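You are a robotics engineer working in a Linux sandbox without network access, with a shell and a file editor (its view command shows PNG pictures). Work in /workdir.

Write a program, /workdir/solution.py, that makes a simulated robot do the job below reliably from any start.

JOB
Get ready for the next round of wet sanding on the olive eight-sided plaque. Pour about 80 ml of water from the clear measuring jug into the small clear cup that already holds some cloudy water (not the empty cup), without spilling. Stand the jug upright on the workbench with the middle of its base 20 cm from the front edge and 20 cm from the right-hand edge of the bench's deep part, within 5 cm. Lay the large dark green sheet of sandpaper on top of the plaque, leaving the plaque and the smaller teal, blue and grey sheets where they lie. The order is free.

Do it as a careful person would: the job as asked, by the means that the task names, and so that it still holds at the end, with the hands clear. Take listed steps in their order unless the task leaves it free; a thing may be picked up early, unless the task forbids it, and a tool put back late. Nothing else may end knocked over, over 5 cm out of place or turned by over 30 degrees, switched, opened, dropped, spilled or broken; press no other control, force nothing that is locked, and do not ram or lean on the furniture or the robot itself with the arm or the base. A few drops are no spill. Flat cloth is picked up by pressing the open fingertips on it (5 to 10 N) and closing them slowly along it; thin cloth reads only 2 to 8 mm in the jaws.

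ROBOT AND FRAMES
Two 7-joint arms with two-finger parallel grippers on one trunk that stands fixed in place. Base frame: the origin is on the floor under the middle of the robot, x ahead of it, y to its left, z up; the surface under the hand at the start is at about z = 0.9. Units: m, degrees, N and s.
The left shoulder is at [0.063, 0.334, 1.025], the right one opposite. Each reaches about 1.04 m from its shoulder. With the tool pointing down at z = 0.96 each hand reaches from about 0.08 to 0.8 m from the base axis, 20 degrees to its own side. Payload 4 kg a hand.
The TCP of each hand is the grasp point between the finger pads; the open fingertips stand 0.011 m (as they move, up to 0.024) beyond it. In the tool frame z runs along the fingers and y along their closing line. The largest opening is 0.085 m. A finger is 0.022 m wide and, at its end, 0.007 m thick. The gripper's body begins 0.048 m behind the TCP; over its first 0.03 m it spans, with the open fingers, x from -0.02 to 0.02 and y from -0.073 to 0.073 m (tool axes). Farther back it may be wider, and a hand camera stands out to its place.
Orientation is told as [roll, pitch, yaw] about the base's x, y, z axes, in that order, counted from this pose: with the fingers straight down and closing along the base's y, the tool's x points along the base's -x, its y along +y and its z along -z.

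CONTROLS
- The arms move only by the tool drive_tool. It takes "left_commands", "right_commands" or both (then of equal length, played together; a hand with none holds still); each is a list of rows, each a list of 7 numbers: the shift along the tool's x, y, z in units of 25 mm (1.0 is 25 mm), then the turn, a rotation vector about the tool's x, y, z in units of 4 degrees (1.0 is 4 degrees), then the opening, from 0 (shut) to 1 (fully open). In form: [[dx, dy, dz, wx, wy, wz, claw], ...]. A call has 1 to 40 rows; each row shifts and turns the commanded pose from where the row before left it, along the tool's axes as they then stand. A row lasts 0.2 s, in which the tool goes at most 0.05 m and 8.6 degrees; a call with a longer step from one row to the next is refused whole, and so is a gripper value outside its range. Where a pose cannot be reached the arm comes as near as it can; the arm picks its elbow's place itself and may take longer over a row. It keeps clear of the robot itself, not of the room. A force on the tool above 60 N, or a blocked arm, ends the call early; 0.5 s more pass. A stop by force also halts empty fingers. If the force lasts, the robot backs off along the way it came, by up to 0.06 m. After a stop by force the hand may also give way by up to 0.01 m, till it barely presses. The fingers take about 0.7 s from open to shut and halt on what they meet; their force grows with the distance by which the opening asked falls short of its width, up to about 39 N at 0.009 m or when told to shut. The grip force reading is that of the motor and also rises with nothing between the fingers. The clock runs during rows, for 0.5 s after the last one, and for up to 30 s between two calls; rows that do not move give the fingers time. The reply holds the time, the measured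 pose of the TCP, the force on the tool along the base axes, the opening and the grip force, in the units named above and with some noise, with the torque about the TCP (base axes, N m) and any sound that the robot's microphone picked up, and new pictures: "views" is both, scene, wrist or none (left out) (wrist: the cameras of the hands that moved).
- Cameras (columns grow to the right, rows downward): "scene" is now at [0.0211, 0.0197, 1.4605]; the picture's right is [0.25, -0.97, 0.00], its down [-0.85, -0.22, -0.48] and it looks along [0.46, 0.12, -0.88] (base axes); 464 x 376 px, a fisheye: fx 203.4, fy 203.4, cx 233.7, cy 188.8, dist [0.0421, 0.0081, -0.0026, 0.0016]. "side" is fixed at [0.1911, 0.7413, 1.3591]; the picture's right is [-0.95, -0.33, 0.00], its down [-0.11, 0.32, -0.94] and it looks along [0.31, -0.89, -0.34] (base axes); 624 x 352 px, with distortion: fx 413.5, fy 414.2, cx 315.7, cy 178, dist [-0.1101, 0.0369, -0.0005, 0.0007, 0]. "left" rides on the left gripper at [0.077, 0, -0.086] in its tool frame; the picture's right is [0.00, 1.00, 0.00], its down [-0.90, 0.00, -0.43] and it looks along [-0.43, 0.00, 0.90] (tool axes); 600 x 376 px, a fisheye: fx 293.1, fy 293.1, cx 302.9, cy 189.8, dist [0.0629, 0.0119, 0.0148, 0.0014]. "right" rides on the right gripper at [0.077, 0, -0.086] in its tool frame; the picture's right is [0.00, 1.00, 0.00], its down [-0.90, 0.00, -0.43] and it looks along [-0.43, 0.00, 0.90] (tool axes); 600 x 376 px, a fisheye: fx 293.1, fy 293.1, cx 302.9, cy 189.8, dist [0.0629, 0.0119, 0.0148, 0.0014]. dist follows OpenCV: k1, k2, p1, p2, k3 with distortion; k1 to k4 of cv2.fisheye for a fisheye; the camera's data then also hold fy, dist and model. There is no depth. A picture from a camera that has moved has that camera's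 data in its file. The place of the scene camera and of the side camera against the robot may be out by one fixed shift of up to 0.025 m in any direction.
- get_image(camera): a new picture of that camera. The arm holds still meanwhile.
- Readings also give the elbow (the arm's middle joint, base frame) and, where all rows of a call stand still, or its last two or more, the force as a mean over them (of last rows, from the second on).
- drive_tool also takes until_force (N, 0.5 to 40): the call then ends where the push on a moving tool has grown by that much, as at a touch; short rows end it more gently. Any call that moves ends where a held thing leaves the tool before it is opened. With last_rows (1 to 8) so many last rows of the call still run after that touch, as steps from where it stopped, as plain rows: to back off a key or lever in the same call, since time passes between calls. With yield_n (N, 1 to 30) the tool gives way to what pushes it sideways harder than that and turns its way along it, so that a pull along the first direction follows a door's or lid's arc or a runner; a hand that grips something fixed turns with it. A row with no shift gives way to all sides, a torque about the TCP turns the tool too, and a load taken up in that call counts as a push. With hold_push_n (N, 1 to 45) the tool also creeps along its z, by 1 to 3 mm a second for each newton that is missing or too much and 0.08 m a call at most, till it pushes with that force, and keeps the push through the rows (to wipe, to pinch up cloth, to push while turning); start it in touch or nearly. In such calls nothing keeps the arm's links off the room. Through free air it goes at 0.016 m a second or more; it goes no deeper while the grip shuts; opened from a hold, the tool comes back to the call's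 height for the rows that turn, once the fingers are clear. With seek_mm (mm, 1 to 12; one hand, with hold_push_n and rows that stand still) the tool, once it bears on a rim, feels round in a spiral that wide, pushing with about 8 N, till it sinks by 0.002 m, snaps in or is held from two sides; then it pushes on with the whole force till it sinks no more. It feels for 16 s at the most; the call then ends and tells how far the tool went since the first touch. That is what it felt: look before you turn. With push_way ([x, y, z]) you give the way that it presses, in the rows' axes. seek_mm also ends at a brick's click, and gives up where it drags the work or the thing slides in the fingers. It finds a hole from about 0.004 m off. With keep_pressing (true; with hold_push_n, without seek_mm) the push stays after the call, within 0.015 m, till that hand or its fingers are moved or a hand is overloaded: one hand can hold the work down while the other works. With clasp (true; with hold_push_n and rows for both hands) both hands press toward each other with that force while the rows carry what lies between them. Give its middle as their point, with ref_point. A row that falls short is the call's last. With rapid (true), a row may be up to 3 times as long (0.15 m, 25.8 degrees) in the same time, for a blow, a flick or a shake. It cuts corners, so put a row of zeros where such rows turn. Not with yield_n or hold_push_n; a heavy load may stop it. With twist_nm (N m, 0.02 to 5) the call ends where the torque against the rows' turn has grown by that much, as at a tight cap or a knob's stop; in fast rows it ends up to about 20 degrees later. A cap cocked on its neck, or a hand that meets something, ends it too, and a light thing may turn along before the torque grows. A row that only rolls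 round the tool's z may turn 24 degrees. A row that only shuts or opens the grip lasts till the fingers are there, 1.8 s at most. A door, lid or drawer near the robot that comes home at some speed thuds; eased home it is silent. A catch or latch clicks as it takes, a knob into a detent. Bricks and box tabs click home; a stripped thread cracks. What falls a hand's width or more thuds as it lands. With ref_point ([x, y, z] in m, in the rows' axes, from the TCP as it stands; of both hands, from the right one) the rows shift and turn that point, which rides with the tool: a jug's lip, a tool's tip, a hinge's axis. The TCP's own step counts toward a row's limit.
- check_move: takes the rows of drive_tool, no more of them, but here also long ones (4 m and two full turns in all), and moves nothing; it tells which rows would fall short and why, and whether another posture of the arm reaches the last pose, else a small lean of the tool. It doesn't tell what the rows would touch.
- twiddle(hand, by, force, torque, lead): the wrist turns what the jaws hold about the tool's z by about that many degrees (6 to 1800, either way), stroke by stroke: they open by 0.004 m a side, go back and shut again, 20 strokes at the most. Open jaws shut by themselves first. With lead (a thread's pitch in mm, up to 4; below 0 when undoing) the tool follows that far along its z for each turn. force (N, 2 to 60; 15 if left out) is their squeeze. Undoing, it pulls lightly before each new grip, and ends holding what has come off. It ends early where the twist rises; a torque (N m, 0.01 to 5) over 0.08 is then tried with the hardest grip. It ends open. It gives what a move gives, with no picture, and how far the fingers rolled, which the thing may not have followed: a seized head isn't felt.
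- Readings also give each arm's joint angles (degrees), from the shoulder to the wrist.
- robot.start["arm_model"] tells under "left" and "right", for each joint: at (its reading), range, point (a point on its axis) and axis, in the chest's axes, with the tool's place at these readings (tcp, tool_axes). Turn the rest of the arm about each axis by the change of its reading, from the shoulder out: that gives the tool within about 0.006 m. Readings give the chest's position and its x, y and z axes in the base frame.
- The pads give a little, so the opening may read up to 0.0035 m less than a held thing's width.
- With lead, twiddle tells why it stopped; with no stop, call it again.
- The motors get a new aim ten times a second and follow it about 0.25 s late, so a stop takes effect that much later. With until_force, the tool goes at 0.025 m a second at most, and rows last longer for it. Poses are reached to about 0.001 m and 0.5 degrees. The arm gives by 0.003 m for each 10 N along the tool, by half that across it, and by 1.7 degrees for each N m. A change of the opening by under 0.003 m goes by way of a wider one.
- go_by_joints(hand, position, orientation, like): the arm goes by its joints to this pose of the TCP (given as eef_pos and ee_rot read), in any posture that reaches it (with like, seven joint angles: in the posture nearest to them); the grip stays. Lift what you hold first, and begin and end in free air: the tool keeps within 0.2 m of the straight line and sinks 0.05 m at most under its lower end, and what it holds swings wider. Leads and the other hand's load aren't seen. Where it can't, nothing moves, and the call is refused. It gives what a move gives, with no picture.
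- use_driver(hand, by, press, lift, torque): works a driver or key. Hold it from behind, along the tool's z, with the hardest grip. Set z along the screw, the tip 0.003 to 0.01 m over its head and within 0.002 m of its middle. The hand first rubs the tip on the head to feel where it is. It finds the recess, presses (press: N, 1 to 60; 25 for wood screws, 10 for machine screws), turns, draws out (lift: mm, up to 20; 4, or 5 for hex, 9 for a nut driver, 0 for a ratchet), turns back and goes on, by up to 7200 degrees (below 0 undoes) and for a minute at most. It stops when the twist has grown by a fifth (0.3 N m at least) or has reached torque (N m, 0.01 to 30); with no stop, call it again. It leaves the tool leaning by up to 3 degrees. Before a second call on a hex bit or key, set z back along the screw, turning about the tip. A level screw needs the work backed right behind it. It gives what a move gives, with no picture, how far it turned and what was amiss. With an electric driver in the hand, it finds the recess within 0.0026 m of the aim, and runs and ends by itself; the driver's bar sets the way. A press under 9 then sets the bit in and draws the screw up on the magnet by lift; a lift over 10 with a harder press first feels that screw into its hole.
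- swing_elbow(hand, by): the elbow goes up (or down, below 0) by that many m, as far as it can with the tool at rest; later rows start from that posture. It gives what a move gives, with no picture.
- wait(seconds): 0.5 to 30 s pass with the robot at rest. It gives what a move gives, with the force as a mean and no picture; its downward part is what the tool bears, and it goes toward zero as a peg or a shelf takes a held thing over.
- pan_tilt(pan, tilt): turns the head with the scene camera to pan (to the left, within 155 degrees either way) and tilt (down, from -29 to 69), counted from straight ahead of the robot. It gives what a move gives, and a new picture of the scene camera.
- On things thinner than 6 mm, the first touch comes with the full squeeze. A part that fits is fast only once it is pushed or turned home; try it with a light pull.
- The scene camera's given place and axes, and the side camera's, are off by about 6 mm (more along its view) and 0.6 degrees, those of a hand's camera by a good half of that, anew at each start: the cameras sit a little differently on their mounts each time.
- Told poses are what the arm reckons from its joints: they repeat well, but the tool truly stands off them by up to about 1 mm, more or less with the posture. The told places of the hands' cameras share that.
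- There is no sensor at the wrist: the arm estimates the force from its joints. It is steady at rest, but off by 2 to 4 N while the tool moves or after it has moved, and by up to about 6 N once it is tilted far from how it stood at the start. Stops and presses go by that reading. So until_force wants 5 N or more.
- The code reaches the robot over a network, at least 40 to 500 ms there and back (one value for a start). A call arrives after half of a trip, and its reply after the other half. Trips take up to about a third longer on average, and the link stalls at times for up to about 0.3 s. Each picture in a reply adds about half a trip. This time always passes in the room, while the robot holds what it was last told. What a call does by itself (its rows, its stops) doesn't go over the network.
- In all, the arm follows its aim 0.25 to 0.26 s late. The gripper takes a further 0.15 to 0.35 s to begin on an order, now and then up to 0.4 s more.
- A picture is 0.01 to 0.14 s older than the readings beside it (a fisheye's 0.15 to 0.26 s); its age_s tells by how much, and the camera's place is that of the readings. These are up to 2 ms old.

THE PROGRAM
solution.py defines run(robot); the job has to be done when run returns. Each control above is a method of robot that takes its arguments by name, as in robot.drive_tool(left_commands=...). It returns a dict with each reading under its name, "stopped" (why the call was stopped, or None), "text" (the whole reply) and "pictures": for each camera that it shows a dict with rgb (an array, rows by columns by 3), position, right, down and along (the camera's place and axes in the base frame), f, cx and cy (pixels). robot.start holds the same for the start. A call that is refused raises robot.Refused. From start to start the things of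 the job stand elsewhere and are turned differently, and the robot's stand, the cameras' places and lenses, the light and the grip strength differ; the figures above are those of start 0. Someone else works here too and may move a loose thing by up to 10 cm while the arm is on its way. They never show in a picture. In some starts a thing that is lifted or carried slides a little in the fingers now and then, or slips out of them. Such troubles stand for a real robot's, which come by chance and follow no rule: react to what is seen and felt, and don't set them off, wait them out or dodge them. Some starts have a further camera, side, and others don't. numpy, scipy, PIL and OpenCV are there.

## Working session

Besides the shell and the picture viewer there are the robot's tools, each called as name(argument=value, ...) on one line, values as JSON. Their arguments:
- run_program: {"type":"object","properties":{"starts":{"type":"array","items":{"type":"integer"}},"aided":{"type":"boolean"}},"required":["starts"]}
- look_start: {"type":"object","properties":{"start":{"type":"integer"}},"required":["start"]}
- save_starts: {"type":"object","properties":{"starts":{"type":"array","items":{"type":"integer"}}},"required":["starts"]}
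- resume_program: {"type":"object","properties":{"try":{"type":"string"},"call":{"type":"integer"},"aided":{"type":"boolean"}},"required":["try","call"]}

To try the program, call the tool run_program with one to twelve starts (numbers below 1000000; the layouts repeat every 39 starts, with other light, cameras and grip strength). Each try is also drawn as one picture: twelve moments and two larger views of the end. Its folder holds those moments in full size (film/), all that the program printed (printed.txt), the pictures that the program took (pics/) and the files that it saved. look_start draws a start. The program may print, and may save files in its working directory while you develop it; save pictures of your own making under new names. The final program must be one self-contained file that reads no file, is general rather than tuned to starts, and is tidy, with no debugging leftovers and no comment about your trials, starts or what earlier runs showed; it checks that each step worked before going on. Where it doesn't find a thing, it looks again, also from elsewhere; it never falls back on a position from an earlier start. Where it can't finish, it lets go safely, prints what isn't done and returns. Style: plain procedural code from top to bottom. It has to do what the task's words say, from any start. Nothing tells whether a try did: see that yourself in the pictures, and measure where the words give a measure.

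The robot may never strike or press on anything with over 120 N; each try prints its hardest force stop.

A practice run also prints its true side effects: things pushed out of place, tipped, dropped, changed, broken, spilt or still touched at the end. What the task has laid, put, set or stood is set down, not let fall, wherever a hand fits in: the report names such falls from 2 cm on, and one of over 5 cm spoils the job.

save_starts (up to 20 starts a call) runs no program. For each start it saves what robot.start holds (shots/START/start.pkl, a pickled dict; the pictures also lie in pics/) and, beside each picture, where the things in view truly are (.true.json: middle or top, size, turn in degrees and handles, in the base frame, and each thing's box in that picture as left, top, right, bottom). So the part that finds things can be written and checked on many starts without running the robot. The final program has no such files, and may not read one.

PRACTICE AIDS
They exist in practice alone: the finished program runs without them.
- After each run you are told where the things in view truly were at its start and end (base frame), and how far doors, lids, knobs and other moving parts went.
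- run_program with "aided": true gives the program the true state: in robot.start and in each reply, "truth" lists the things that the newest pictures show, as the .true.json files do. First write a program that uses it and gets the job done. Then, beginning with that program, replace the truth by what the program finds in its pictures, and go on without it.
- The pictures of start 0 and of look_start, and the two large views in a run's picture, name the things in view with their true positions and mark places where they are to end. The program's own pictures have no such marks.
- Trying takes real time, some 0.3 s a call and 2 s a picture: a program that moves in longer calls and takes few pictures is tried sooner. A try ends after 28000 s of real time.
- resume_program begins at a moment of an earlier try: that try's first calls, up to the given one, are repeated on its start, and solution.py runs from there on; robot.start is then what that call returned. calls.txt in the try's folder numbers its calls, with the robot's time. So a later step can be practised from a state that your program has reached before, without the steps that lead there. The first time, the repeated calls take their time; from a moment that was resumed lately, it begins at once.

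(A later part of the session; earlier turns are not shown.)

```bash
cd /workdir && cat dev/p2_camera.py dev/p3_find.py
```

```text
# ---------------------------------------------------------------- cameras

def lens_radius(picture, angle):
    return angle * np.polyval([*picture["dist"][3::-1], 1.0], angle**2)


def pixels_of(picture, points):
    """Where points of the base frame lie in a fisheye picture."""
    x, y, z = np.moveaxis((points - picture["position"]) @ picture["axes"], -1, 0)
    across = np.hypot(x, y) + 1e-12
    scale = lens_radius(picture, np.arctan2(across, z)) / across
    return np.stack([picture["cx"] + picture["f"] * x * scale, picture["cy"] + picture["fy"] * y * scale], axis=-1)


def points_at(picture, pixels, height):
    """Where the rays through pixels meet a level plane at this height over the bench."""
    x, y = (pixels[:, 0] - picture["cx"]) / picture["f"], (pixels[:, 1] - picture["cy"]) / picture["fy"]
    across, angles = np.hypot(x, y) + 1e-12, np.linspace(0, 1.6, 400)
    angle = np.interp(across, lens_radius(picture, angles), angles)
    rays = np.stack([x / across * np.sin(angle), y / across * np.sin(angle), np.cos(angle)], 1) @ picture["axes"].T
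    return picture["position"] + rays * (BENCH_Z + height - picture["position"][2]) / rays[:, 2:]


def plan_grid(centre, reach, cell, height=0.0):
    """A square of points round a centre, with x along the rows and y along the columns."""
    steps = cell * np.arange(-round(reach / cell), round(reach / cell) + 1)
    x, y = np.meshgrid(centre[0] + steps, centre[1] + steps, indexing="ij")
    return np.stack([x, y, np.full_like(x, BENCH_Z + height)], axis=-1)


def tones_at(picture, points):
    """The tones (logarithms of green, red / green and blue / green) at a 2-D array of points, and which are seen."""
    u, v = np.moveaxis(pixels_of(picture, points).astype(np.float32), -1, 0)
    tones = cv2.remap(picture["tones"], u, v, cv2.INTER_LINEAR, borderMode=cv2.BORDER_REPLICATE)
    return tones, cv2.remap(picture["clear"], u, v, cv2.INTER_NEAREST) > 0


def remounted(picture, errors):
    """The picture with its camera shifted and turned, in its own axes, from where it was told to be."""
    (place, axes), error = picture["told"], errors[picture["hand"]]
    return {**picture, "position": place + axes @ error[:3], "axes": axes @ Rotation.from_rotvec(error[3:]).as_matrix()}


def developed(raw, hand):
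    """A hand camera's picture with its tones, its true place and a mask of what the fingers leave clear."""
    red, green, blue = np.moveaxis(np.log(cv2.GaussianBlur(np.float32(raw["rgb"]), (0, 0), 0.7) + 6), -1, 0)
    told = np.array(raw["position"]), np.stack([raw["right"], raw["down"], raw["along"]], axis=1)
    picture = remounted({**raw, "hand": hand, "told": told}, mounts)
    picture["tones"] = np.dstack([green, red - green, blue - green])
    point, axes = pose_of(hand)
    half = readings[hand + "_width"] / 2
    picture["clear"] = np.ones(green.shape, np.uint8)
    for side in (-1, 1):
        finger = [(x, side * (half + y), z) for x in (-0.013, 0.013) for y, z in
                  ((-0.003, 0.026 - 6 * half**2), (0.012, 0.026 - 6 * half**2), (-0.003, -0.05), (0.016, -0.05))]
        linkage = [(x, side * y, z) for x in (-0.018, 0.018) for y, z in
                   ((half, -0.02), (half + 0.032, -0.024), (0.068, -0.06), (0.0, -0.06))]
        for part in (finger, linkage):
            outline = np.int32(pixels_of(picture, point + np.array(part) @ axes.T))
            cv2.fillConvexPoly(picture["clear"], cv2.convexHull(outline), 0)
    if hand not in wood_tones:
        tones, seen = tones_at(picture, plan_grid(picture["position"], 0.3, 0.005))
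        wood_tones[hand] = np.median(tones[seen & (tones[..., 1] >= np.percentile(tones[seen, 1], 50))], axis=0)
    picture["wood"] = wood_tones[hand]
    return picture


def match_grain(picture):
    """Pair marks in the bench's grain between this picture and the earlier ones."""
    grid = plan_grid(points_at(picture, np.array([[picture["cx"], picture["cy"]]]), 0)[0], 0.3, 0.001)
    tones, seen = tones_at(picture, grid)
    grain = np.uint8(np.clip(128 + 400 * (tones[..., 0] - cv2.GaussianBlur(tones[..., 0], (0, 0), 12)), 0, 255))
    wood = cv2.GaussianBlur(tones[..., 1], (0, 0), 4) > picture["wood"][1] - 0.08
    marks, looks = cv2.SIFT_create(nfeatures=2500).detectAndCompute(grain, cv2.erode(np.uint8(seen & wood), np.ones((13, 13))))
    if len(marks) < 20:
        return
    spots = grid[0, 0] + 0.001 * np.array([(mark.pt[1], mark.pt[0], 0) for mark in marks])
    for other, other_spots, other_looks in grain_seen:
        pairs = np.array([(m.queryIdx, m.trainIdx) for m in cv2.BFMatcher(crossCheck=True).match(looks, other_looks)])
        pairs = pairs[np.linalg.norm(spots[pairs[:, 0]] - other_spots[pairs[:, 1]], axis=1) < 0.03]
        here, there = spots[pairs[:, 0]], other_spots[pairs[:, 1]]
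        agreeing = (cdist(here - there, here - there) < 0.0015 + 0.02 * cdist(here, here)).sum(axis=1) > max(8, len(here) / 5)
        if agreeing.sum() > 8:
            grain_pairs.append((picture, pixels_of(picture, here[agreeing]), other, pixels_of(other, there[agreeing])))
    grain_seen.append((picture, spots, looks))


def refine_mounts():
    """Learn how the cameras really sit on the hands: the bench's grain must lie alike in all their pictures."""
    def misfit(errors):
        trial = dict(zip(HANDS, errors.reshape(2, 6)))
        misfits = [errors / np.tile([0.004, 0.004, 0.004, 0.006, 0.006, 0.006], 2)]
        for a, in_a, b, in_b in grain_pairs:
            gaps = 1000 * (points_at(remounted(a, trial), in_a, 0) - points_at(remounted(b, trial), in_b, 0))
            misfits.append(np.arcsinh(gaps[:, :2]).ravel() * np.sqrt(12 / (len(gaps) + 30)))
        return np.concatenate(misfits)

    errors = least_squares(misfit, np.concatenate([mounts[hand] for hand in HANDS]), x_scale=0.003).x
    mounts.update(zip(HANDS, errors.reshape(2, 6)))


def look(robot, hand, learn=False):
    note(robot.wait(seconds=0.5))
    picture = developed(robot.get_image(camera=hand)["pictures"][hand], hand)
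    if learn and len(grain_seen) < 14:
        match_grain(picture)
        refine_mounts()
    return remounted(picture, mounts)


# ---------------------------------------------------------------- finding things in pictures

def ring_scores(picture, centre, reach, cell, radius, height):
    """For each point of a grid, how well the picture's edges follow a level circle round it."""
    pad = round(radius / cell) + 3
    tones, seen = tones_at(picture, plan_grid(centre, (round(reach / cell) + pad) * cell, cell, height))
    tones = cv2.GaussianBlur(tones, (0, 0), max(0.0008 / cell, 0.7)) * np.float32([1, 2.5, 2])
    along_x, along_y = np.gradient(tones, 1000 * cell, axis=(0, 1))
    slopes = along_x + 1j * along_y
    edges = seen * (slopes**2).sum(axis=2) / ((abs(slopes)**2).sum(axis=2) + 0.02**2)
    offsets = plan_grid([0, 0], pad * cell, cell) @ [1, 1j, 0]
    ring = np.exp(-0.5 * ((abs(offsets) - radius) / (0.8 * cell))**2)
    kernel = ring / ring.sum() * np.exp(2j * np.angle(offsets))
    scores = sum(cv2.filter2D(np.float32(part(edges)), -1, part(kernel)) for part in (np.real, np.imag))
    return scores[pad:-pad, pad:-pad]


def find_rings(pictures, rings, centre, reach):
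    """The foot of the upright axis near a point round which the pictures show these circles best, and how well."""
    for cell in (0.002, 0.0007):
        scores = sum(weight * ring_scores(picture, centre, reach, cell, radius, height)
                     for picture in pictures for radius, height, weight in rings)
        centre = plan_grid(centre, reach, cell)[np.unravel_index(scores.argmax(), scores.shape)]
        reach = 3 * cell
    return centre, scores.max() / len(pictures)


def find_surface(picture, centre, reach, heights, radii):
    """The middle of the round water surface that has one of these heights and radii, and how well it is seen."""
    scores = np.array([ring_scores(picture, centre, reach, 0.0007, r, h) for h, r in zip(heights, radii)])
    points = np.array([plan_grid(centre, reach, 0.0007, height) for height in heights])
    weights = np.maximum(scores - scores.max() + 0.08, 0)
    return np.average(points.reshape(-1, 3), axis=0, weights=weights.ravel()), scores.max()


def find_handle(pictures, jug):
    """The azimuth of the jug's handle and its lead over other azimuths.

    Handle and spout both pale what lies under them, on opposite sides; the handle reaches farther out.
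    """
    azimuths = np.arange(360)
    outward, sideways = (np.array([level(a + quarter) for a in azimuths]) for quarter in (0, 90))
    out, across = np.linspace(0.058, 0.079, 8)[:, None, None, None], np.linspace(-0.018, 0.018, 19)[:, None]
    points = jug + 0.108 * UP + out * outward[:, None] + across * sideways[:, None]
    scores = np.zeros(360)
    for picture in pictures:
        tones, seen = tones_at(picture, points.reshape(-1, len(across), 3))
        colour = abs(tones[..., 1] - picture["wood"][1] + 0.17)
        flanks = [np.where(seen[:, side].all(axis=1), colour[:, side].mean(axis=1), 0.17) for side in (slice(3), slice(-3, None))]
        paler = np.clip(np.minimum(*flanks) - colour[:, 5:-5].mean(axis=1), -0.005, 0.06) * seen[:, 5:-5].all(axis=1)
        inner, outer = paler.reshape(2, 4, 360).mean(axis=1)
        scores += 2 * np.minimum(outer, 2 * inner + 0.01) + inner + np.roll(inner, 180)
    near = abs(wrap(azimuths - scores.argmax())) < 14
    weights = near * np.maximum(scores - 0.5 * scores.max(), 0)
    return azimuth_of(weights @ outward), scores.max() - max(scores[~near].max(), 0)


def find_jug(pictures, near, reach):
    rings = [(np.polyval(JUG_INSIDE, water["jug"]), water["jug"], 0.7), (JUG_RIM, JUG_HEIGHT, 0.15), (JUG_FOOT, 0.006, 0.15)]
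    jug, score = find_rings(pictures, rings, near, reach)
    return jug, 0.0, score


def find_cup(pictures, near, reach):
    rings = [(np.polyval(CUP_INSIDE, water["cup"]), water["cup"], 0.6),
             (CUP_RIM - 0.002, CUP_HEIGHT, 0.2), (CUP_RIM + 0.002, CUP_HEIGHT, 0.2)]
    cup, score = find_rings(pictures, rings, near, reach)
    return cup, 0.0, score


def likeness(pictures, colour, points):
    """From -1 to 1, how far the points look like bare "wood", "green" or "olive"; 0 where no picture shows them."""
    total, count = 0, 0
    for picture in pictures:
        tones, seen = tones_at(picture, points)
        _, red, blue = np.moveaxis(tones - picture["wood"], -1, 0)
        green = np.minimum((-red - 0.14) / 0.05, (-0.36 * red - blue) / 0.03)
        olive = np.maximum(np.minimum((-blue - 0.2) / 0.08, (0.22 - red) / 0.05), np.minimum(green, 0))
        like = {"wood": (red + 0.09) / 0.04, "green": green, "olive": olive}[colour]
        total, count = total + seen * np.clip(like, -1, 1), count + seen
    return np.float32(total / np.maximum(count, 1))


def find_shape(pictures, colour, inside, outside, height, centre, reach, turns):
    """Where, turned how and how well an outline is filled with a colour which the outline round it lacks."""
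    for cell in (0.004, 0.001):
        pad = round(np.linalg.norm(outside, axis=1).max() / cell) + 1
        grid = plan_grid(centre, (round(reach / cell) + pad) * cell, cell, height)
        like, fits = likeness(pictures, colour, grid), []
        for angle in turns:
            marks = np.zeros((2 * pad + 1, 2 * pad + 1), np.uint8)
            for mark, outline in ((1, outside), (2, inside)):
                corners = outline @ turn(UP, angle)[:2, :2].T / cell + pad
                cv2.fillPoly(marks, [np.int32(np.round(corners[:, ::-1]))], mark)
            kernel = (marks == 2) / (marks == 2).sum() - (marks == 1) / (marks == 1).sum()
            scores = cv2.filter2D(like, -1, kernel / 2)[pad:-pad, pad:-pad]
            fits.append((grid[pad:, pad:][np.unravel_index(scores.argmax(), scores.shape)], angle, scores.max()))
        centre, angle, score = max(fits, key=lambda fit: fit[2])
        reach, turns = 3 * cell, angle + np.arange(-8, 9, 2)
    return centre - height * UP, angle, score


def find_sheet(pictures, near, reach):
    height = 0.003 + PLAQUE_HEIGHT * ("plaque" in place and apart(near, place["plaque"]) < 0.07)
    return find_shape(pictures, "green", SHEET_OUTLINE, 1.3 * SHEET_OUTLINE, height, near, reach, range(0, 180, 10))


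def find_plaque(pictures, near, reach):
    """The plaque, of which the sheet and the hand may hide more than half."""
    plaque, angle, score = find_shape(pictures, "olive", PLAQUE_OUTLINE, 1.3 * PLAQUE_OUTLINE, PLAQUE_HEIGHT,
                                      near, reach, range(0, 180, 10))
    return plaque, angle, score + 0.15


def find_corner(pictures, near, reach):
    """The front right corner of the bench's deep part."""
    inside = np.array([(0, 0), (0.2, 0), (0.2, 0.03), (0.03, 0.03), (0.03, 0.2), (0, 0.2)])
    outside = np.array([(0, 0), (0.2, 0), (0.2, -0.03), (-0.03, -0.03), (-0.03, 0.2), (0, 0.2)])
    corner, angle, score = find_shape(pictures, "wood", inside, outside, 0.0, near, reach, range(-20, 21, 10))
    return corner, angle, score - 0.15


FINDERS = {"jug": find_jug, "cup": find_cup, "plaque": find_plaque, "sheet": find_sheet}
```

```bash
cd /workdir && sed -n 1,330p dev/p4_job.py
```

```text
# ---------------------------------------------------------------- looking for things

def survey(robot, names, turned=0):
    """Look over the whole bench with both hands' cameras and list the likeliest places of the things."""
    views = {"right": [(0.39, -0.1, 0.36, 88, -20), (0.42, -0.03, 0.28, 65, 35), (0.72, -0.15, 0.35, 65, -5)],
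             "left": [(0.45, 0.24, 0.38, 88, 15), (0.45, 0.2, 0.28, 65, -45), (0.75, 0.16, 0.35, 65, 5)]}
    pictures = []
    for hand in views:
        park(robot, OTHER[hand])
        for x, y, distance, elevation, side in views[hand]:
            travel(robot, hand, viewing(hand, np.array([x, y, BENCH_Z]), distance, elevation, side + turned))
            pictures.append(look(robot, hand, learn=True))
    pictures = [remounted(picture, mounts) for picture in pictures]
    tiles = plan_grid(SEARCH_MIDDLE, SEARCH_REACH * 2 / 3, SEARCH_REACH * 2 / 3).reshape(-1, 3)
    for name in names:
        finds = sorted((FINDERS[name](pictures, tile, SEARCH_REACH / 3) for tile in tiles), key=lambda find: -find[2])
        place[name], heading[name] = finds[0][:2]
        candidates[name] = [find[0] for find in finds if apart(find[0], place[name]) > 0.1][:2]
    return pictures


def find_spot(robot):
    """Survey the bench and give the place where the jug is to stand."""
    for turned in (0, 20, -20):
        corner, angle, score = find_corner(survey(robot, FINDERS, turned), SEARCH_MIDDLE, SEARCH_REACH)
        if score > SURE:
            return corner + SPOT_FROM_EDGES * (level(angle) + level(angle + 90))
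    raise RuntimeError("the corner of the bench was not found")


def sighted(name, pictures):
    """Whether the pictures show a thing near its last place; if so, its place is brought up to date."""
    found, angle, score = FINDERS[name](pictures, place[name], 0.14)
    if name == "jug":
        angle, lead = find_handle(pictures, found)
        score *= lead > 0.022
    if score > SURE:
        place[name], heading[name] = found, angle
    return score > SURE


def locate(robot, name):
    """Find a thing from close above: where it last was, from other sides, at other places, and by a new survey."""
    height, distance, elevation = {"jug": (0.07, 0.25, 90), "cup": (0.03, 0.28, 70)}.get(name, (0.0, 0.33, 72))
    for attempt in range(8):
        guess, pictures = place[name], []
        hand = "left" if guess[1] > 0.11 else "right"
        park(robot, OTHER[hand])
        if claw[hand] < 1:
            set_claw(robot, hand, 1.0)
        for lower, turned in ((0, 0), (15, 35), (15, -35)):
            travel(robot, hand, viewing(hand, guess + height * UP, distance, elevation - lower, turned))
            pictures.append(look(robot, hand, learn=True))
            if sighted(name, pictures) or (len(pictures) > 1 and sighted(name, pictures[-1:])):
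                if apart(place[name], guess) < 0.04:
                    return place[name], heading[name], pictures
                break
        else:
            if candidates[name]:
                place[name] = candidates[name].pop(0)
            else:
                survey(robot, [name], 20 - 5 * attempt)
    raise RuntimeError(f"the {name} was not found")


def jug_is_at(robot, hand, foot, within):
    """Whether the hand's camera sees the jug's water where it is with the jug's foot at this point."""
    middle = foot + water["jug"] * UP
    heights = middle[2] - BENCH_Z + np.arange(-0.012, 0.0065, 0.001)
    radii = np.full_like(heights, np.polyval(JUG_INSIDE, water["jug"]))
    surface, score = find_surface(look(robot, hand), middle, 0.02, heights, radii)
    return score > 0.3 and np.linalg.norm(surface - middle) < within


# ---------------------------------------------------------------- standing the jug on its spot

def plan_rim_grip(jug, handle, spot):
    """The best hand, grip and turn for taking the jug by its rim to the spot, ready to be taken by the handle."""
    plans = []
    for hand, side, across in product(HANDS, (-120, -105, -90, -75, -60, -45, 45, 60, 75, 90, 105, 120), (-90, 90)):
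        outward = level(handle + side)
        point = jug + (JUG_RIM - 0.0015) * outward + (JUG_HEIGHT - 0.007) * UP
        taper = turn(np.cross(UP, outward), 4.5)
        grips = [(point, taper @ pointing(handle + side + across, pitch)) for pitch in range(90, 54, -5)]
        grip = next((g for g in grips if reachable(hand, g) and reachable(hand, shifted(g, 0.08 * UP))), None)
        if grip is None or abs(twist(hand, grip)) > 130:
            continue
        for angle in wrap(HANDLE_AT_SPOT - handle) + np.arange(-360, 361, 20):
            end = spot + turn(UP, angle) @ (point - jug), turn(UP, angle) @ grip[1]
            sweep = azimuth_of(end[0] - SHOULDER[hand]) - azimuth_of(point - SHOULDER[hand])
            end_twist = twist(hand, grip) + angle - sweep
            if abs(end_twist) < 135 and reachable(hand, end) and reachable(hand, shifted(end, 0.08 * UP)):
                cost = (5 * abs(wrap(handle + angle - HANDLE_AT_SPOT)) + 2 * np.degrees(np.arccos(-grip[1][2, 2]))
                        + 0.3 * max(abs(twist(hand, grip)), abs(end_twist)) + 0.3 * abs(abs(side) - 85))
                plans.append((cost, hand, grip, angle))
    if not plans:
        raise RuntimeError("no hand reaches the jug's rim")
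    return min(plans, key=lambda plan: plan[0])[1:]


def carry_by_rim(robot, hand, grip, jug, spot, angle):
    """Carry the jug low over the bench and round the cup, and set it down at the spot or where the move stopped."""
    shares = np.linspace(0, 1, 13)
    berth = min(0.15, apart(jug, place["cup"]), apart(spot, place["cup"]))
    feet = [jug + (spot - jug) * min(1.0, 1.5 * share) for share in shares]
    feet = [foot + max(berth - apart(foot, place["cup"]), 0) * level(azimuth_of(foot - place["cup"])) for foot in feet]
    lift = (0.017 + PLAQUE_HEIGHT * any(apart(foot, place["plaque"]) < 0.16 for foot in feet)) * UP
    way = [(foot + lift + turn(UP, angle * share) @ (grip[0] - jug), turn(UP, angle * share) @ grip[1])
           for foot, share in zip(feet, shares)]
    if move(robot, hand, way[:1], step=0.006) and jug_is_at(robot, hand, jug + lift, 0.014):
        move(robot, hand, way[1:], step=0.015, swing=5)
    here = pose_of(hand)
    move(robot, hand, [shifted(here, (grip[0][2] - 0.001 - here[0][2]) * UP)], step=0.004, until_force=9)


def stand_jug(robot, spot, handle_slack):
    """See to it that the jug stands on the spot, with its handle within some degrees of HANDLE_AT_SPOT."""
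    for _ in range(8):
        jug, handle, _ = locate(robot, "jug")
        if apart(jug, spot) < 0.02 and abs(wrap(handle - HANDLE_AT_SPOT)) <= handle_slack:
            return jug, handle
        hand, grip, angle = plan_rim_grip(jug, handle, spot)
        park(robot, OTHER[hand])
        set_claw(robot, hand, 0.5)
        if not (travel(robot, hand, shifted(grip, 0.06 * UP)) and jug_is_at(robot, hand, jug, 0.008)):
            continue
        if move(robot, hand, [grip], until_force=10) and jug_is_at(robot, hand, jug, 0.01):
            if 0.002 < set_claw(robot, hand, 0.0) < 0.01:
                carry_by_rim(robot, hand, grip, jug, spot, angle)
            ease_claw(robot, hand, 0.35)
        move(robot, hand, [shifted(pose_of(hand), 0.07 * UP)], step=0.02)
    raise RuntimeError("the jug could not be brought to its spot")


# ---------------------------------------------------------------- pouring

def take_handle(robot, spot):
    """Grip the handle from the side, with one finger inside it, so that the jug cannot swing in the fingers."""
    for _ in range(4):
        jug, handle = stand_jug(robot, spot, 10)
        grip = drawn_back((jug + JUG_HANDLE * level(handle) + 0.08 * UP, pointing(handle + 90, 10)), 0.009)
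        park(robot, "left")
        set_claw(robot, "right", 0.34)
        if not (travel(robot, "right", drawn_back(grip, 0.065), bend=-1) and jug_is_at(robot, "right", jug, 0.007)):
            continue
        if move(robot, "right", [grip], step=0.01) and jug_is_at(robot, "right", jug, 0.01):
            if 0.005 < set_claw(robot, "right", 0.0) < 0.015:
                return grip
        leave_handle(robot)
    raise RuntimeError("the jug's handle could not be gripped")


def leave_handle(robot):
    ease_claw(robot, "right", 0.34)
    move(robot, "right", [drawn_back(pose_of("right"), 0.065)], step=0.015)


def pouring_pose(grip, cup, tilt, sag):
    """The pose of the hand that holds the jug at a tilt, its lip over the cup and its wall clear of the cup's rim."""
    spout = azimuth_of(cup - SHOULDER["right"]) + np.interp(apart(cup, SHOULDER["right"]), [0.58, 0.85], [115, 90])
    height = CUP_HEIGHT + min(0.009 + 0.038 / np.tan(np.radians(max(tilt, 1))), 0.025 + JUG_HEIGHT)
    lip = place["jug"] - JUG_LIP * level(heading["jug"]) + JUG_HEIGHT * UP
    turned = turn(level(spout + 90), tilt) @ turn(UP, spout - heading["jug"] - 180)
    return (cup + height * UP + 0.002 * level(spout) + turned @ (grip[0] - lip),
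            turn(level(spout + 90), -sag) @ turned @ grip[1])


def red_marks(picture):
    red = picture["tones"][..., 1]
    return np.clip(cv2.GaussianBlur(red, (0, 0), 1) - cv2.GaussianBlur(red, (0, 0), 4), 0, 0.06)


def note_scale(robot):
    """The red scale on the gripped jug's far wall, and its place in the right camera's picture, while the jug stands."""
    picture = look(robot, "right")
    u, v = np.int32(pixels_of(picture, place["jug"] + 0.048 * level(heading["jug"] + 80) + 0.1 * UP))
    return red_marks(picture)[v - 25:v + 25, u - 40:u + 40], np.array([u - 40, v - 25])


def jug_sag(robot, scale):
    """By how many degrees the held jug hangs over toward its spout, or None if it has slid too far to pour from."""
    _, score, _, corner = cv2.minMaxLoc(cv2.matchTemplate(red_marks(look(robot, "right")), scale[0], cv2.TM_CCOEFF_NORMED))
    aside, down = corner - scale[1]
    return SAG_PER_PIXEL * down if score > 0.4 and abs(aside) < 14 and -3 < down < 22 else None


def volume_in_cup(robot, cup):
    """The water in the cup (ml) as the left camera sees it, or None if the cup is not seen at this place."""
    heights = np.arange(0.02, 0.065, 0.001)
    for _ in range(3):
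        note(robot.wait(seconds=1.0))
        picture = look(robot, "left")
        rim, rim_score = find_rings([picture], [(CUP_RIM + side, CUP_HEIGHT, 0.5) for side in (-0.002, 0.002)], cup, 0.008)
        surface, score = find_surface(picture, rim, 0.0014, heights, np.polyval(CUP_INSIDE, heights))
        if score > SURE and rim_score > 0.3 and apart(rim, cup) < 0.008:
            return 1e6 * np.pi * (np.polyval(CUP_INSIDE, surface[2] - BENCH_Z)**3 - CUP_INSIDE[1]**3) / (3 * CUP_INSIDE[0])
    return None


def pour_rounds(robot, grip, scale, cup):
    """Pour in brisk rounds, each sized by what the last one gave, for as long as jug and cup stay in place."""
    bias, before = 0.0, volume_in_cup(robot, cup)
    for _ in range(6):
        missing = AMOUNT - sum(pours)
        sag = jug_sag(robot, scale) if before is not None and missing > AMOUNT_SLACK else None
        if sag is None:
            return
        wanted = missing if missing < 45 else 0.65 * missing
        brim = BRIM_TILT + sum(pours) / ML_PER_DEGREE + bias
        tilts = [brim - 2] + 8 * [brim + wanted / ML_PER_POUR_DEGREE] + [brim - 2, READY_TILT]
        whole = move(robot, "right", [pouring_pose(grip, cup, tilt, sag) for tilt in tilts], swing=4.1)
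        after = volume_in_cup(robot, cup) if whole else None
        pours.append(wanted if after is None else after - before)
        water["jug"] -= 1e-6 * pours[-1] / (np.pi * np.polyval(JUG_INSIDE, water["jug"] - 0.004)**2)
        water["cup"] += 1e-6 * pours[-1] / (np.pi * np.polyval(CUP_INSIDE, water["cup"] + 0.007)**2)
        bias, before = bias + (wanted - pours[-1]) / ML_PER_POUR_DEGREE, after


def pour(robot, spot):
    """Pour the amount into the cup under the left hand's camera. The jug goes back to the spot whatever happens."""
    for _ in range(5):
        cup = locate(robot, "cup")[0]
        grip = take_handle(robot, spot)
        scale = note_scale(robot)
        way = [shifted(grip, 0.02 * UP)]
        try:
            sag = jug_sag(robot, scale) if move(robot, "right", way, step=0.006) else None
            if sag is None:
                continue
            way += [shifted(grip, 0.1 * UP), pouring_pose(grip, cup, 0, sag)]
            if not move(robot, "right", way[1:], step=0.015, swing=3):
                continue
            travel(robot, "left", viewing("left", cup + 0.05 * UP, 0.28, 38))
            sag = jug_sag(robot, scale)
            if sag is None or not sighted("cup", [look(robot, "left")]) or apart(place["cup"], cup) > 0.02:
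                continue
            way += [pouring_pose(grip, place["cup"], tilt, sag) for tilt in (15, 22, 30, READY_TILT)]
            if move(robot, "right", way[3:], step=0.012, swing=2.5):
                pour_rounds(robot, grip, scale, place["cup"])
        finally:
            put_back(robot, grip, way)
        if sum(pours) >= AMOUNT - AMOUNT_SLACK:
            return
    raise RuntimeError(f"only {sum(pours):.0f} ml could be poured")


def put_back(robot, grip, way):
    """Take the jug back along the way it came, stand it down and leave its handle."""
    nearest = int(np.argmin([np.linalg.norm(pose[0] - pose_of("right")[0]) for pose in way]))
    if not at("right", way[nearest], 0.004):
        move(robot, "right", [way[nearest]], step=0.015, swing=4)
    park(robot, "left")
    if readings["right_width"] > 0.003:
        move(robot, "right", way[nearest::-1], step=0.015, swing=3)
    if at("right", way[0]):
        move(robot, "right", [shifted(grip, -0.001 * UP)], step=0.004, until_force=9)
    leave_handle(robot)


# ---------------------------------------------------------------- the sheet

def clearance(pose, spot):
    """The least gap between the hand at a pose and the jug, the cup or the wall behind the bench."""
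    balls = pose[0] + HAND_BALLS[:, :3] @ pose[1].T
    gaps = [spot[0] - SPOT_FROM_EDGES + BENCH_DEPTH - balls[:, 0]]
    for foot, radius, height in ((place["jug"], JUG_LIP, JUG_HEIGHT), (place["cup"], CUP_RIM, CUP_HEIGHT),
                                 (place["jug"] + 0.072 * level(heading["jug"]), 0.018, JUG_HEIGHT)):
        beside = np.maximum(np.linalg.norm((balls - foot)[:, :2], axis=1) - radius, 0)
        gaps.append(np.hypot(beside, np.maximum(balls[:, 2] - BENCH_Z - height, 0)))
    return (np.array(gaps) - HAND_BALLS[:, 3]).min()


def plan_pinches(hand, pictures, spot):
    """The ways to pinch the sheet at the middle of an edge, one finger on it and one on bare bench beside it."""
    plans = []
    for edge, side in product(range(4), (-1, 1)):
        inward, half = heading["sheet"] + 90 * edge, SHEET_HALVES[edge % 2]
        middle = place["sheet"] - half * level(inward)
        tip = middle + (PINCH_FLAP - FULL_OPENING * PINCH_OPENING / 2) * level(inward)
        for pitch in range(90, 65, -3):
            grip = drawn_back((tip, pointing(inward - 90 * side, pitch)), FINGERTIP)
            if reachable(hand, grip) and reachable(hand, shifted(grip, 0.04 * UP)) and clearance(grip, spot) > 0.015:
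                strip = [middle - 0.015 * level(inward) + along * level(inward + 90) for along in np.linspace(-0.05, 0.05, 11)]
                clutter = (1 - likeness(pictures, "wood", np.array([strip])).mean()) / 2
                plans.append((200 * clutter + 2 * (90 - pitch) + 0.1 * abs(twist(hand, grip)), grip, inward, side, half))
                break
    return plans


def plan_lay(hand, target, lengthwise, side, half, spot):
    """The best way to lay the pinched sheet square on a place: cost, pose at the touch, pose before it, its direction, lean."""
    plans = []
    for inward, lean in product(lengthwise + np.arange(0, 360, 10), range(0, 46, 5)):
        axes = turn(level(inward - 90), lean) @ pointing(inward - 90 * side, 90)
        pose = drawn_back((target - (half - PINCH_FLAP + 0.008) * level(inward), axes), FINGERTIP)
        before = shifted(pose, (0.09 - 0.001 * lean) * UP + 0.0003 * (40 - lean) * level(inward))
        if reachable(hand, pose) and reachable(hand, before) and clearance(pose, spot) > 0.012:
            cost = (lean + abs(wrap(4 * (inward - lengthwise))) / 2 + 0.05 * abs(twist(hand, pose))
                    + 1000 * max(0.04 - clearance(pose, spot), 0))
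            plans.append((cost, pose, before, inward, lean))
    return min(plans, key=lambda plan: plan[0], default=None)


def touch_down(robot, hand, pose):
    """Lower the hand till the fingertips bear on something near the pose. Tells whether they do."""
    return not move(robot, hand, [shifted(pose, -0.008 * UP)], step=0.002, until_force=6)


def pinch_sheet(robot, hand, grip, inward):
    """Hold the sheet down with one finger, scoop its edge up against it with the other, and lift it."""
    sheet = place["sheet"]
    set_claw(robot, hand, PINCH_OPENING)
    if not travel(robot, hand, shifted(grip, 0.04 * UP)):
        return False
    found, angle, _ = find_sheet([look(robot, hand)], sheet, 0.12)
    if apart(found, sheet) > 0.012 or abs(wrap(4 * (angle - heading["sheet"]))) > 48:
        return False
    move(robot, hand, [shifted(grip, (0.012 + PLAQUE_HEIGHT * (apart(sheet, place["plaque"]) < 0.17)) * UP)], step=0.012)
    touch_down(robot, hand, grip)
    ease_claw(robot, hand, 0.0, level(inward), hold_push_n=7, push_way=(grip[1].T @ -UP).tolist())
    move(robot, hand, [shifted(pose_of(hand), 0.04 * UP + 0.008 * level(inward))], step=0.008)
    return readings[hand + "_width"] > 0.0008


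def set_sheet_down(robot, hand, pose, inward, lean):
    """Let the hanging edge land first, bring the fingers down, and draw the lower one out from under the sheet."""
    move(robot, hand, [shifted(pose, 0.014 * UP)], step=0.01)
    if not touch_down(robot, hand, pose):
```

```bash
cd /workdir && sed -n '331,$p' dev/p4_job.py; cat dev/shim.py dev/build.sh dev/off.py dev/vm.py
```

```text
        touch_down(robot, hand, shifted(pose, -PLAQUE_HEIGHT * UP))
    move(robot, hand, [shifted(pose_of(hand), 0.002 * UP)])
    ease_claw(robot, hand, 0.4, np.sin(np.radians(lean)) * UP - level(inward))
    move(robot, hand, [shifted(pose_of(hand), 0.04 * UP)], step=0.008)


def carry_sheet(robot, hand, side, half, spot, to_plaque):
    """Lay the pinched sheet on the plaque or else on free bench, where both hands reach it."""
    for _ in range(3 * to_plaque):
        plaque = place["plaque"]
        plan = plan_lay(hand, plaque + PLAQUE_HEIGHT * UP, heading["plaque"], side, half, spot)
        if plan is None or not travel(robot, hand, plan[2], SHEET_TRAVEL) or not sighted("plaque", [look(robot, hand)]):
            break
        if apart(place["plaque"], plaque) < 0.018 and readings[hand + "_width"] > 0.0008:
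            return set_sheet_down(robot, hand, plan[1], *plan[3:])
    rest = max((spot + [-0.03, y, 0] for y in (0.2, 0.1, 0.0, -0.08)),
               key=lambda point: min(0.19, *(apart(point, place[name]) for name in ("jug", "cup", "plaque"))))
    plan = plan_lay(hand, rest, azimuth_of(rest - SHOULDER[hand]), side, half, spot)
    if plan is None:
        raise RuntimeError("there is no free place for the sheet")
    if readings[hand + "_width"] > 0.0008 and travel(robot, hand, plan[2], SHEET_TRAVEL):
        set_sheet_down(robot, hand, plan[1], *plan[3:])


def lay_sheet(robot, spot):
    """Bring the sheet onto the plaque, by way of the bench's middle where no one hand reaches both."""
    for _ in range(9):
        sheet, _, pictures = locate(robot, "sheet")
        if apart(sheet, place["plaque"]) < 0.1 and apart(sheet, locate(robot, "plaque")[0]) < 0.03:
            return
        plans = []
        for hand in HANDS:
            for cost, grip, inward, side, half in plan_pinches(hand, pictures, spot):
                lay = plan_lay(hand, place["plaque"] + PLAQUE_HEIGHT * UP, heading["plaque"], side, half, spot)
                plans.append((cost + (lay[0] if lay else 100), hand, grip, inward, side, half, lay is not None))
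        if not plans:
            raise RuntimeError("no hand reaches the sheet")
        _, hand, grip, inward, side, half, to_plaque = min(plans, key=lambda plan: plan[0])
        park(robot, OTHER[hand])
        if pinch_sheet(robot, hand, grip, inward):
            carry_sheet(robot, hand, side, half, spot, to_plaque)
            place["sheet"] = pose_of(hand)[0] - side * 0.055 * pose_of(hand)[1][:, 1]
            place["sheet"][2] = BENCH_Z
    raise RuntimeError("the sheet could not be brought onto the plaque")


# ---------------------------------------------------------------- the job

def attempt(robot, what, step, *arguments):
    """Do one part of the job, and say so if it fails."""
    try:
        return step(robot, *arguments)
    except (RuntimeError, robot.Refused) as error:
        print(f"Not done: {what} ({error}).")
        return None


def run(robot):
    note(robot.start)
    spot = attempt(robot, "the whole job", find_spot)
    if spot is not None:
        attempt(robot, "pouring the water", pour, spot)
        attempt(robot, "standing the jug on its spot", stand_jug, spot, 180)
        attempt(robot, "finding the plaque", locate, "plaque")
        attempt(robot, "laying the sheet on the plaque", lay_sheet, spot)
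    for hand in HANDS:
        attempt(robot, f"taking the {hand} hand clear", park, hand)


# ---- dev shim
import pickle as _pk, time as _tm, inspect as _in
_LOG=[]; _T={}; _OUT=[]; _LEARN=[0]
def _say(*a): _OUT.append(f"{len(_LOG)-1} {readings.get('time_s')} "+' '.join(str(x) for x in a))
def _mm(v): return ','.join('%.0f'%(1000*x) for x in v)
def _rec(name,kw,r,tag=''):
    for t in r.get('truth',[]):
        n=t['name']; _T['jug' if 'jug' in n else 'cup' if 'water cup' in n else 'sheet' if 'dark green' in n else 'plaque' if 'plaque' in n else n]=t
    _LOG.append((tag,{**{k:v for k,v in readings.items() if k not in('pictures','text','arm_model','truth')},**r,'call':name,'kw':kw,'pictures':r.get('pictures') or {},'learn':_LEARN[0]}))
    if name=='go_by_joints' and abs(np.array(kw['like'])-r[kw['hand']+'_joint angles']).max()>20: _say('!GBJ',kw['hand'],np.round(kw['like']),np.round(r[kw['hand']+'_joint angles']))
    for l in r.get('text','').split('\n'):
        if name not in('get_image','check_move') and not l.startswith(('time','left_','right_','chest','head','stopped in')) and 'joints allow' not in l: _say('!TXT',tag,l[:150])
    if r.get('stopped') and ('as much as was asked' not in r['stopped'] or 'touch_down' not in tag): _say('!STOP',tag,r['stopped'][:90])
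class _Spy:
    def __init__(s,robot): s.r=robot; s.start=robot.start; s.Refused=robot.Refused
    def __getattr__(s,name):
        def f(**kw):
            tag=':'.join([x.function for x in _in.stack(0)[1:9] if x.function not in('look','run','move','attempt') and x.function[0] not in '_<'][:2][::-1])
            try: r=getattr(s.r,name)(**kw)
            except s.Refused as e: _say('!REFUSED',tag,name,e); raise
            _rec(name,kw,r,tag); return r
        return f
def _wrap(name,after):
    f=globals()[name]
    def _w(*a,**k):
        r=f(*a,**k); after(r,*a,**k); return r
    globals()[name]=_w
def _true(n):
    if n not in _T: return ''
    t=_T[n]; c=np.array(t['centre'])-(0.014*level(t['yaw']) if n=='jug' else 0)
    return 'err '+_mm((place[n]-c)[:2])+(' %.0fd'%wrap(heading[n]-t['yaw']) if n=='jug' else '')+(' open %s top %s'%(t['lies_open'],t['top_z']) if n=='sheet' else '')
_S={}
_wrap('find_rings',lambda r,*a:_S.update(s=r[1])); _wrap('find_shape',lambda r,*a:_S.update(s=r[2])); _wrap('find_surface',lambda r,*a:_S.update(w=r[1],p=r[0])); _wrap('find_handle',lambda r,*a:_S.update(l=r[1]))
_wrap('sighted',lambda r,n,p:_say('see' if r else '!unseen',n,_mm(place[n][:2]),'%.0fd s%.2f'%(heading[n],_S['s']),'l%.3f'%_S['l'] if n=='jug' else '',_true(n)))
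_wrap('jug_is_at',lambda r,ro,h,f,w:_say('at' if r else '!notat',_mm(_S['p']-f-water['jug']*UP),'s%.2f'%_S['w']))
_wrap('jug_sag',lambda r,ro,sc:_say('sag' if r is not None else '!slid',r and round(r,1),'w%.1f'%(1000*readings['right_width']),'true %.1f'%(_T['jug']['tilt']-np.degrees(np.arcsin(pose_of('right')[1][2,1]))) if 'jug' in _T else ''))
_wrap('volume_in_cup',lambda r,*a:_say('vol',r and round(r,1),'s%.2f rim%.2f'%(_S['w'],_S['s'])))
_wrap('find_spot',lambda r,*a:_say('spot',_mm(r[:2]),'s%.2f'%_S['s'],'err '+_mm(r[:2]-_T['workbench']['top'][:2]+[0.16,0.4475]) if _T else ''))
_wrap('pinch_sheet',lambda r,ro,h,g,i:_say('pinch' if r else '!nopinch',h,'in %.0f z%.2f w%.1f'%(i,g[1][2,2],1000*readings[h+'_width'])))
_wrap('set_sheet_down',lambda r,ro,h,p,i,l:_say('laid',h,'in %.0f lean %d'%(i,l)))
_wrap('carry_by_rim',lambda r,ro,h,g,j,s,a:_say('rim',h,'%.0f'%a,'F',readings[h+'_grip_force']))
_look=look
def look(robot,hand,learn=False):
    _LEARN[0]=learn and len(grain_seen)<14
    return _look(robot,hand,learn)
_run=run
def run(robot):
    _rec('start',{},robot.start,'start')
    try: _run(_Spy(robot))
    finally:
        _pk.dump(_LOG,open('log.pkl','wb')); _say('pours',np.round(pours,1),'cpu %.0f'%_tm.process_time()); open('notes.txt','w').write('\n'.join(_OUT)+'\n')
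cd /workdir; cat dev/p0_head.py dev/p1_motion.py dev/p2_camera.py dev/p3_find.py dev/p4_job.py $1 > solution.py; python3 -c "import solution"; python3 -m pyflakes solution.py 2>/dev/null; wc -l solution.py
import sys,os,time; sys.path.insert(0,'/workdir/dev')
from common import log,tr,mont,truth
for f in ('p0_head','p1_motion','p2_camera','p3_find','p4_job'):
    if os.path.exists(f'/workdir/dev/{f}.py'): exec(compile(open(f'/workdir/dev/{f}.py').read(),f,'exec'))
np.set_printoptions(precision=4,suppress=True,linewidth=170)
import pickle
def pics(run,learn=('survey','top','s1','s2','sheet','plaque','stood','laid'),verbose=False):
    """list of (index, tag, hand, picture, truth-so-far, record), with the final mount"""
    L=log(run); cache=f'/tmp/mount_{run}.pkl'
    for h in HANDS: mounts[h]=np.zeros(6); grain_seen.clear(); wood_tones.clear(); grain_pairs.clear()
    have=os.path.exists(cache) and not verbose
    if have: mounts.update(pickle.load(open(cache,'rb')))
    out=[]; T={}
    for i,(t,r) in enumerate(L):
        for x in r.get('truth',[]):
            n=x['name']; T['jug' if 'jug' in n else 'cup' if 'water cup' in n else 'bench' if 'workbench'==n else 'sheet' if 'dark green' in n else 'plaque' if 'plaque' in n else n]=x
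        for h in HANDS:
            if i and h in r['pictures']:
                readings.update(r); p=developed(r['pictures'][h],h); tag=t.split(':')[-1]
                if not have and (tag in learn or r.get('learn')):
                    t0=time.time(); match_grain(p); refine_mounts()
                    if verbose: print(run,i,tag,h,sum(len(x[1]) for x in grain_pairs),(mounts[h][:3]*1000).round(1),np.degrees(mounts[h][3:]).round(2),round(time.time()-t0,1))
                out.append([i,tag,h,p,dict(T),r])
    pickle.dump(dict(mounts),open(cache,'wb'))
    for o in out: o[3]=remounted(o[3],mounts)
    return out
def tjug(T): t=T['jug']; p=np.array(t['centre'])-0.014*level(t['yaw']); p[2]=0.9; return p,t['yaw']
def txy(T,k): p=np.array(T[k]['centre']); p[2]=0.9; return p
def show(t,w=None):
    w=np.median(t,axis=(0,1)) if w is None else w
    return np.uint8(np.clip(128+(t-w)*[100,500,400],0,255))
def save(im): cv2.imwrite('/tmp/a.png',im[...,::-1] if im.ndim==3 else im)
def tplace(T,k):
    if k=='jug': return tjug(T)
    if k=='corner': b=T['bench']['top']; return np.array([b[0]-0.36,b[1]-0.6475,0.9]),0
    if k=='sheet': c=np.array(T[k]['own_corners']); return txy(T,k),azimuth_of(c[0]-c[1]+c[3]-c[2])
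    return txy(T,k),(T[k]['yaw']+90 if k=='plaque' else 0)
def check(ps,k,T,near=None,reach=0.15):
    c,y=tplace(T,k); t0=time.time(); x,a,s=FINDERS[k](ps,c if near is None else near,reach); m=2 if k in('sheet','plaque') else 1
    return f'{k} {(x-c)[0]*1000:.0f},{(x-c)[1]*1000:.0f} {wrap(m*(a-y))/m:.0f}d s{s:.2f}'
import sys; sys.path.insert(0,'/workdir/dev')
from common import *
L=log(sys.argv[1]); keys=sys.argv[2].split(',') if len(sys.argv)>2 else ['']
cols=int(sys.argv[3]) if len(sys.argv)>3 else 4; w=int(sys.argv[4]) if len(sys.argv)>4 else 360
ims=[];lab=[]
for i,(t,r) in enumerate(L):
    for c,p in r['pictures'].items():
        if i and any((k==str(i) if k.isdigit() else k in t) for k in keys): ims.append(p['rgb']); lab.append(f'{i} {t[-24:]} {c[0]}')
cv2.imwrite('/tmp/a.png',mont(ims,cols,(w,int(w*376/600)),lab)[...,::-1])
```

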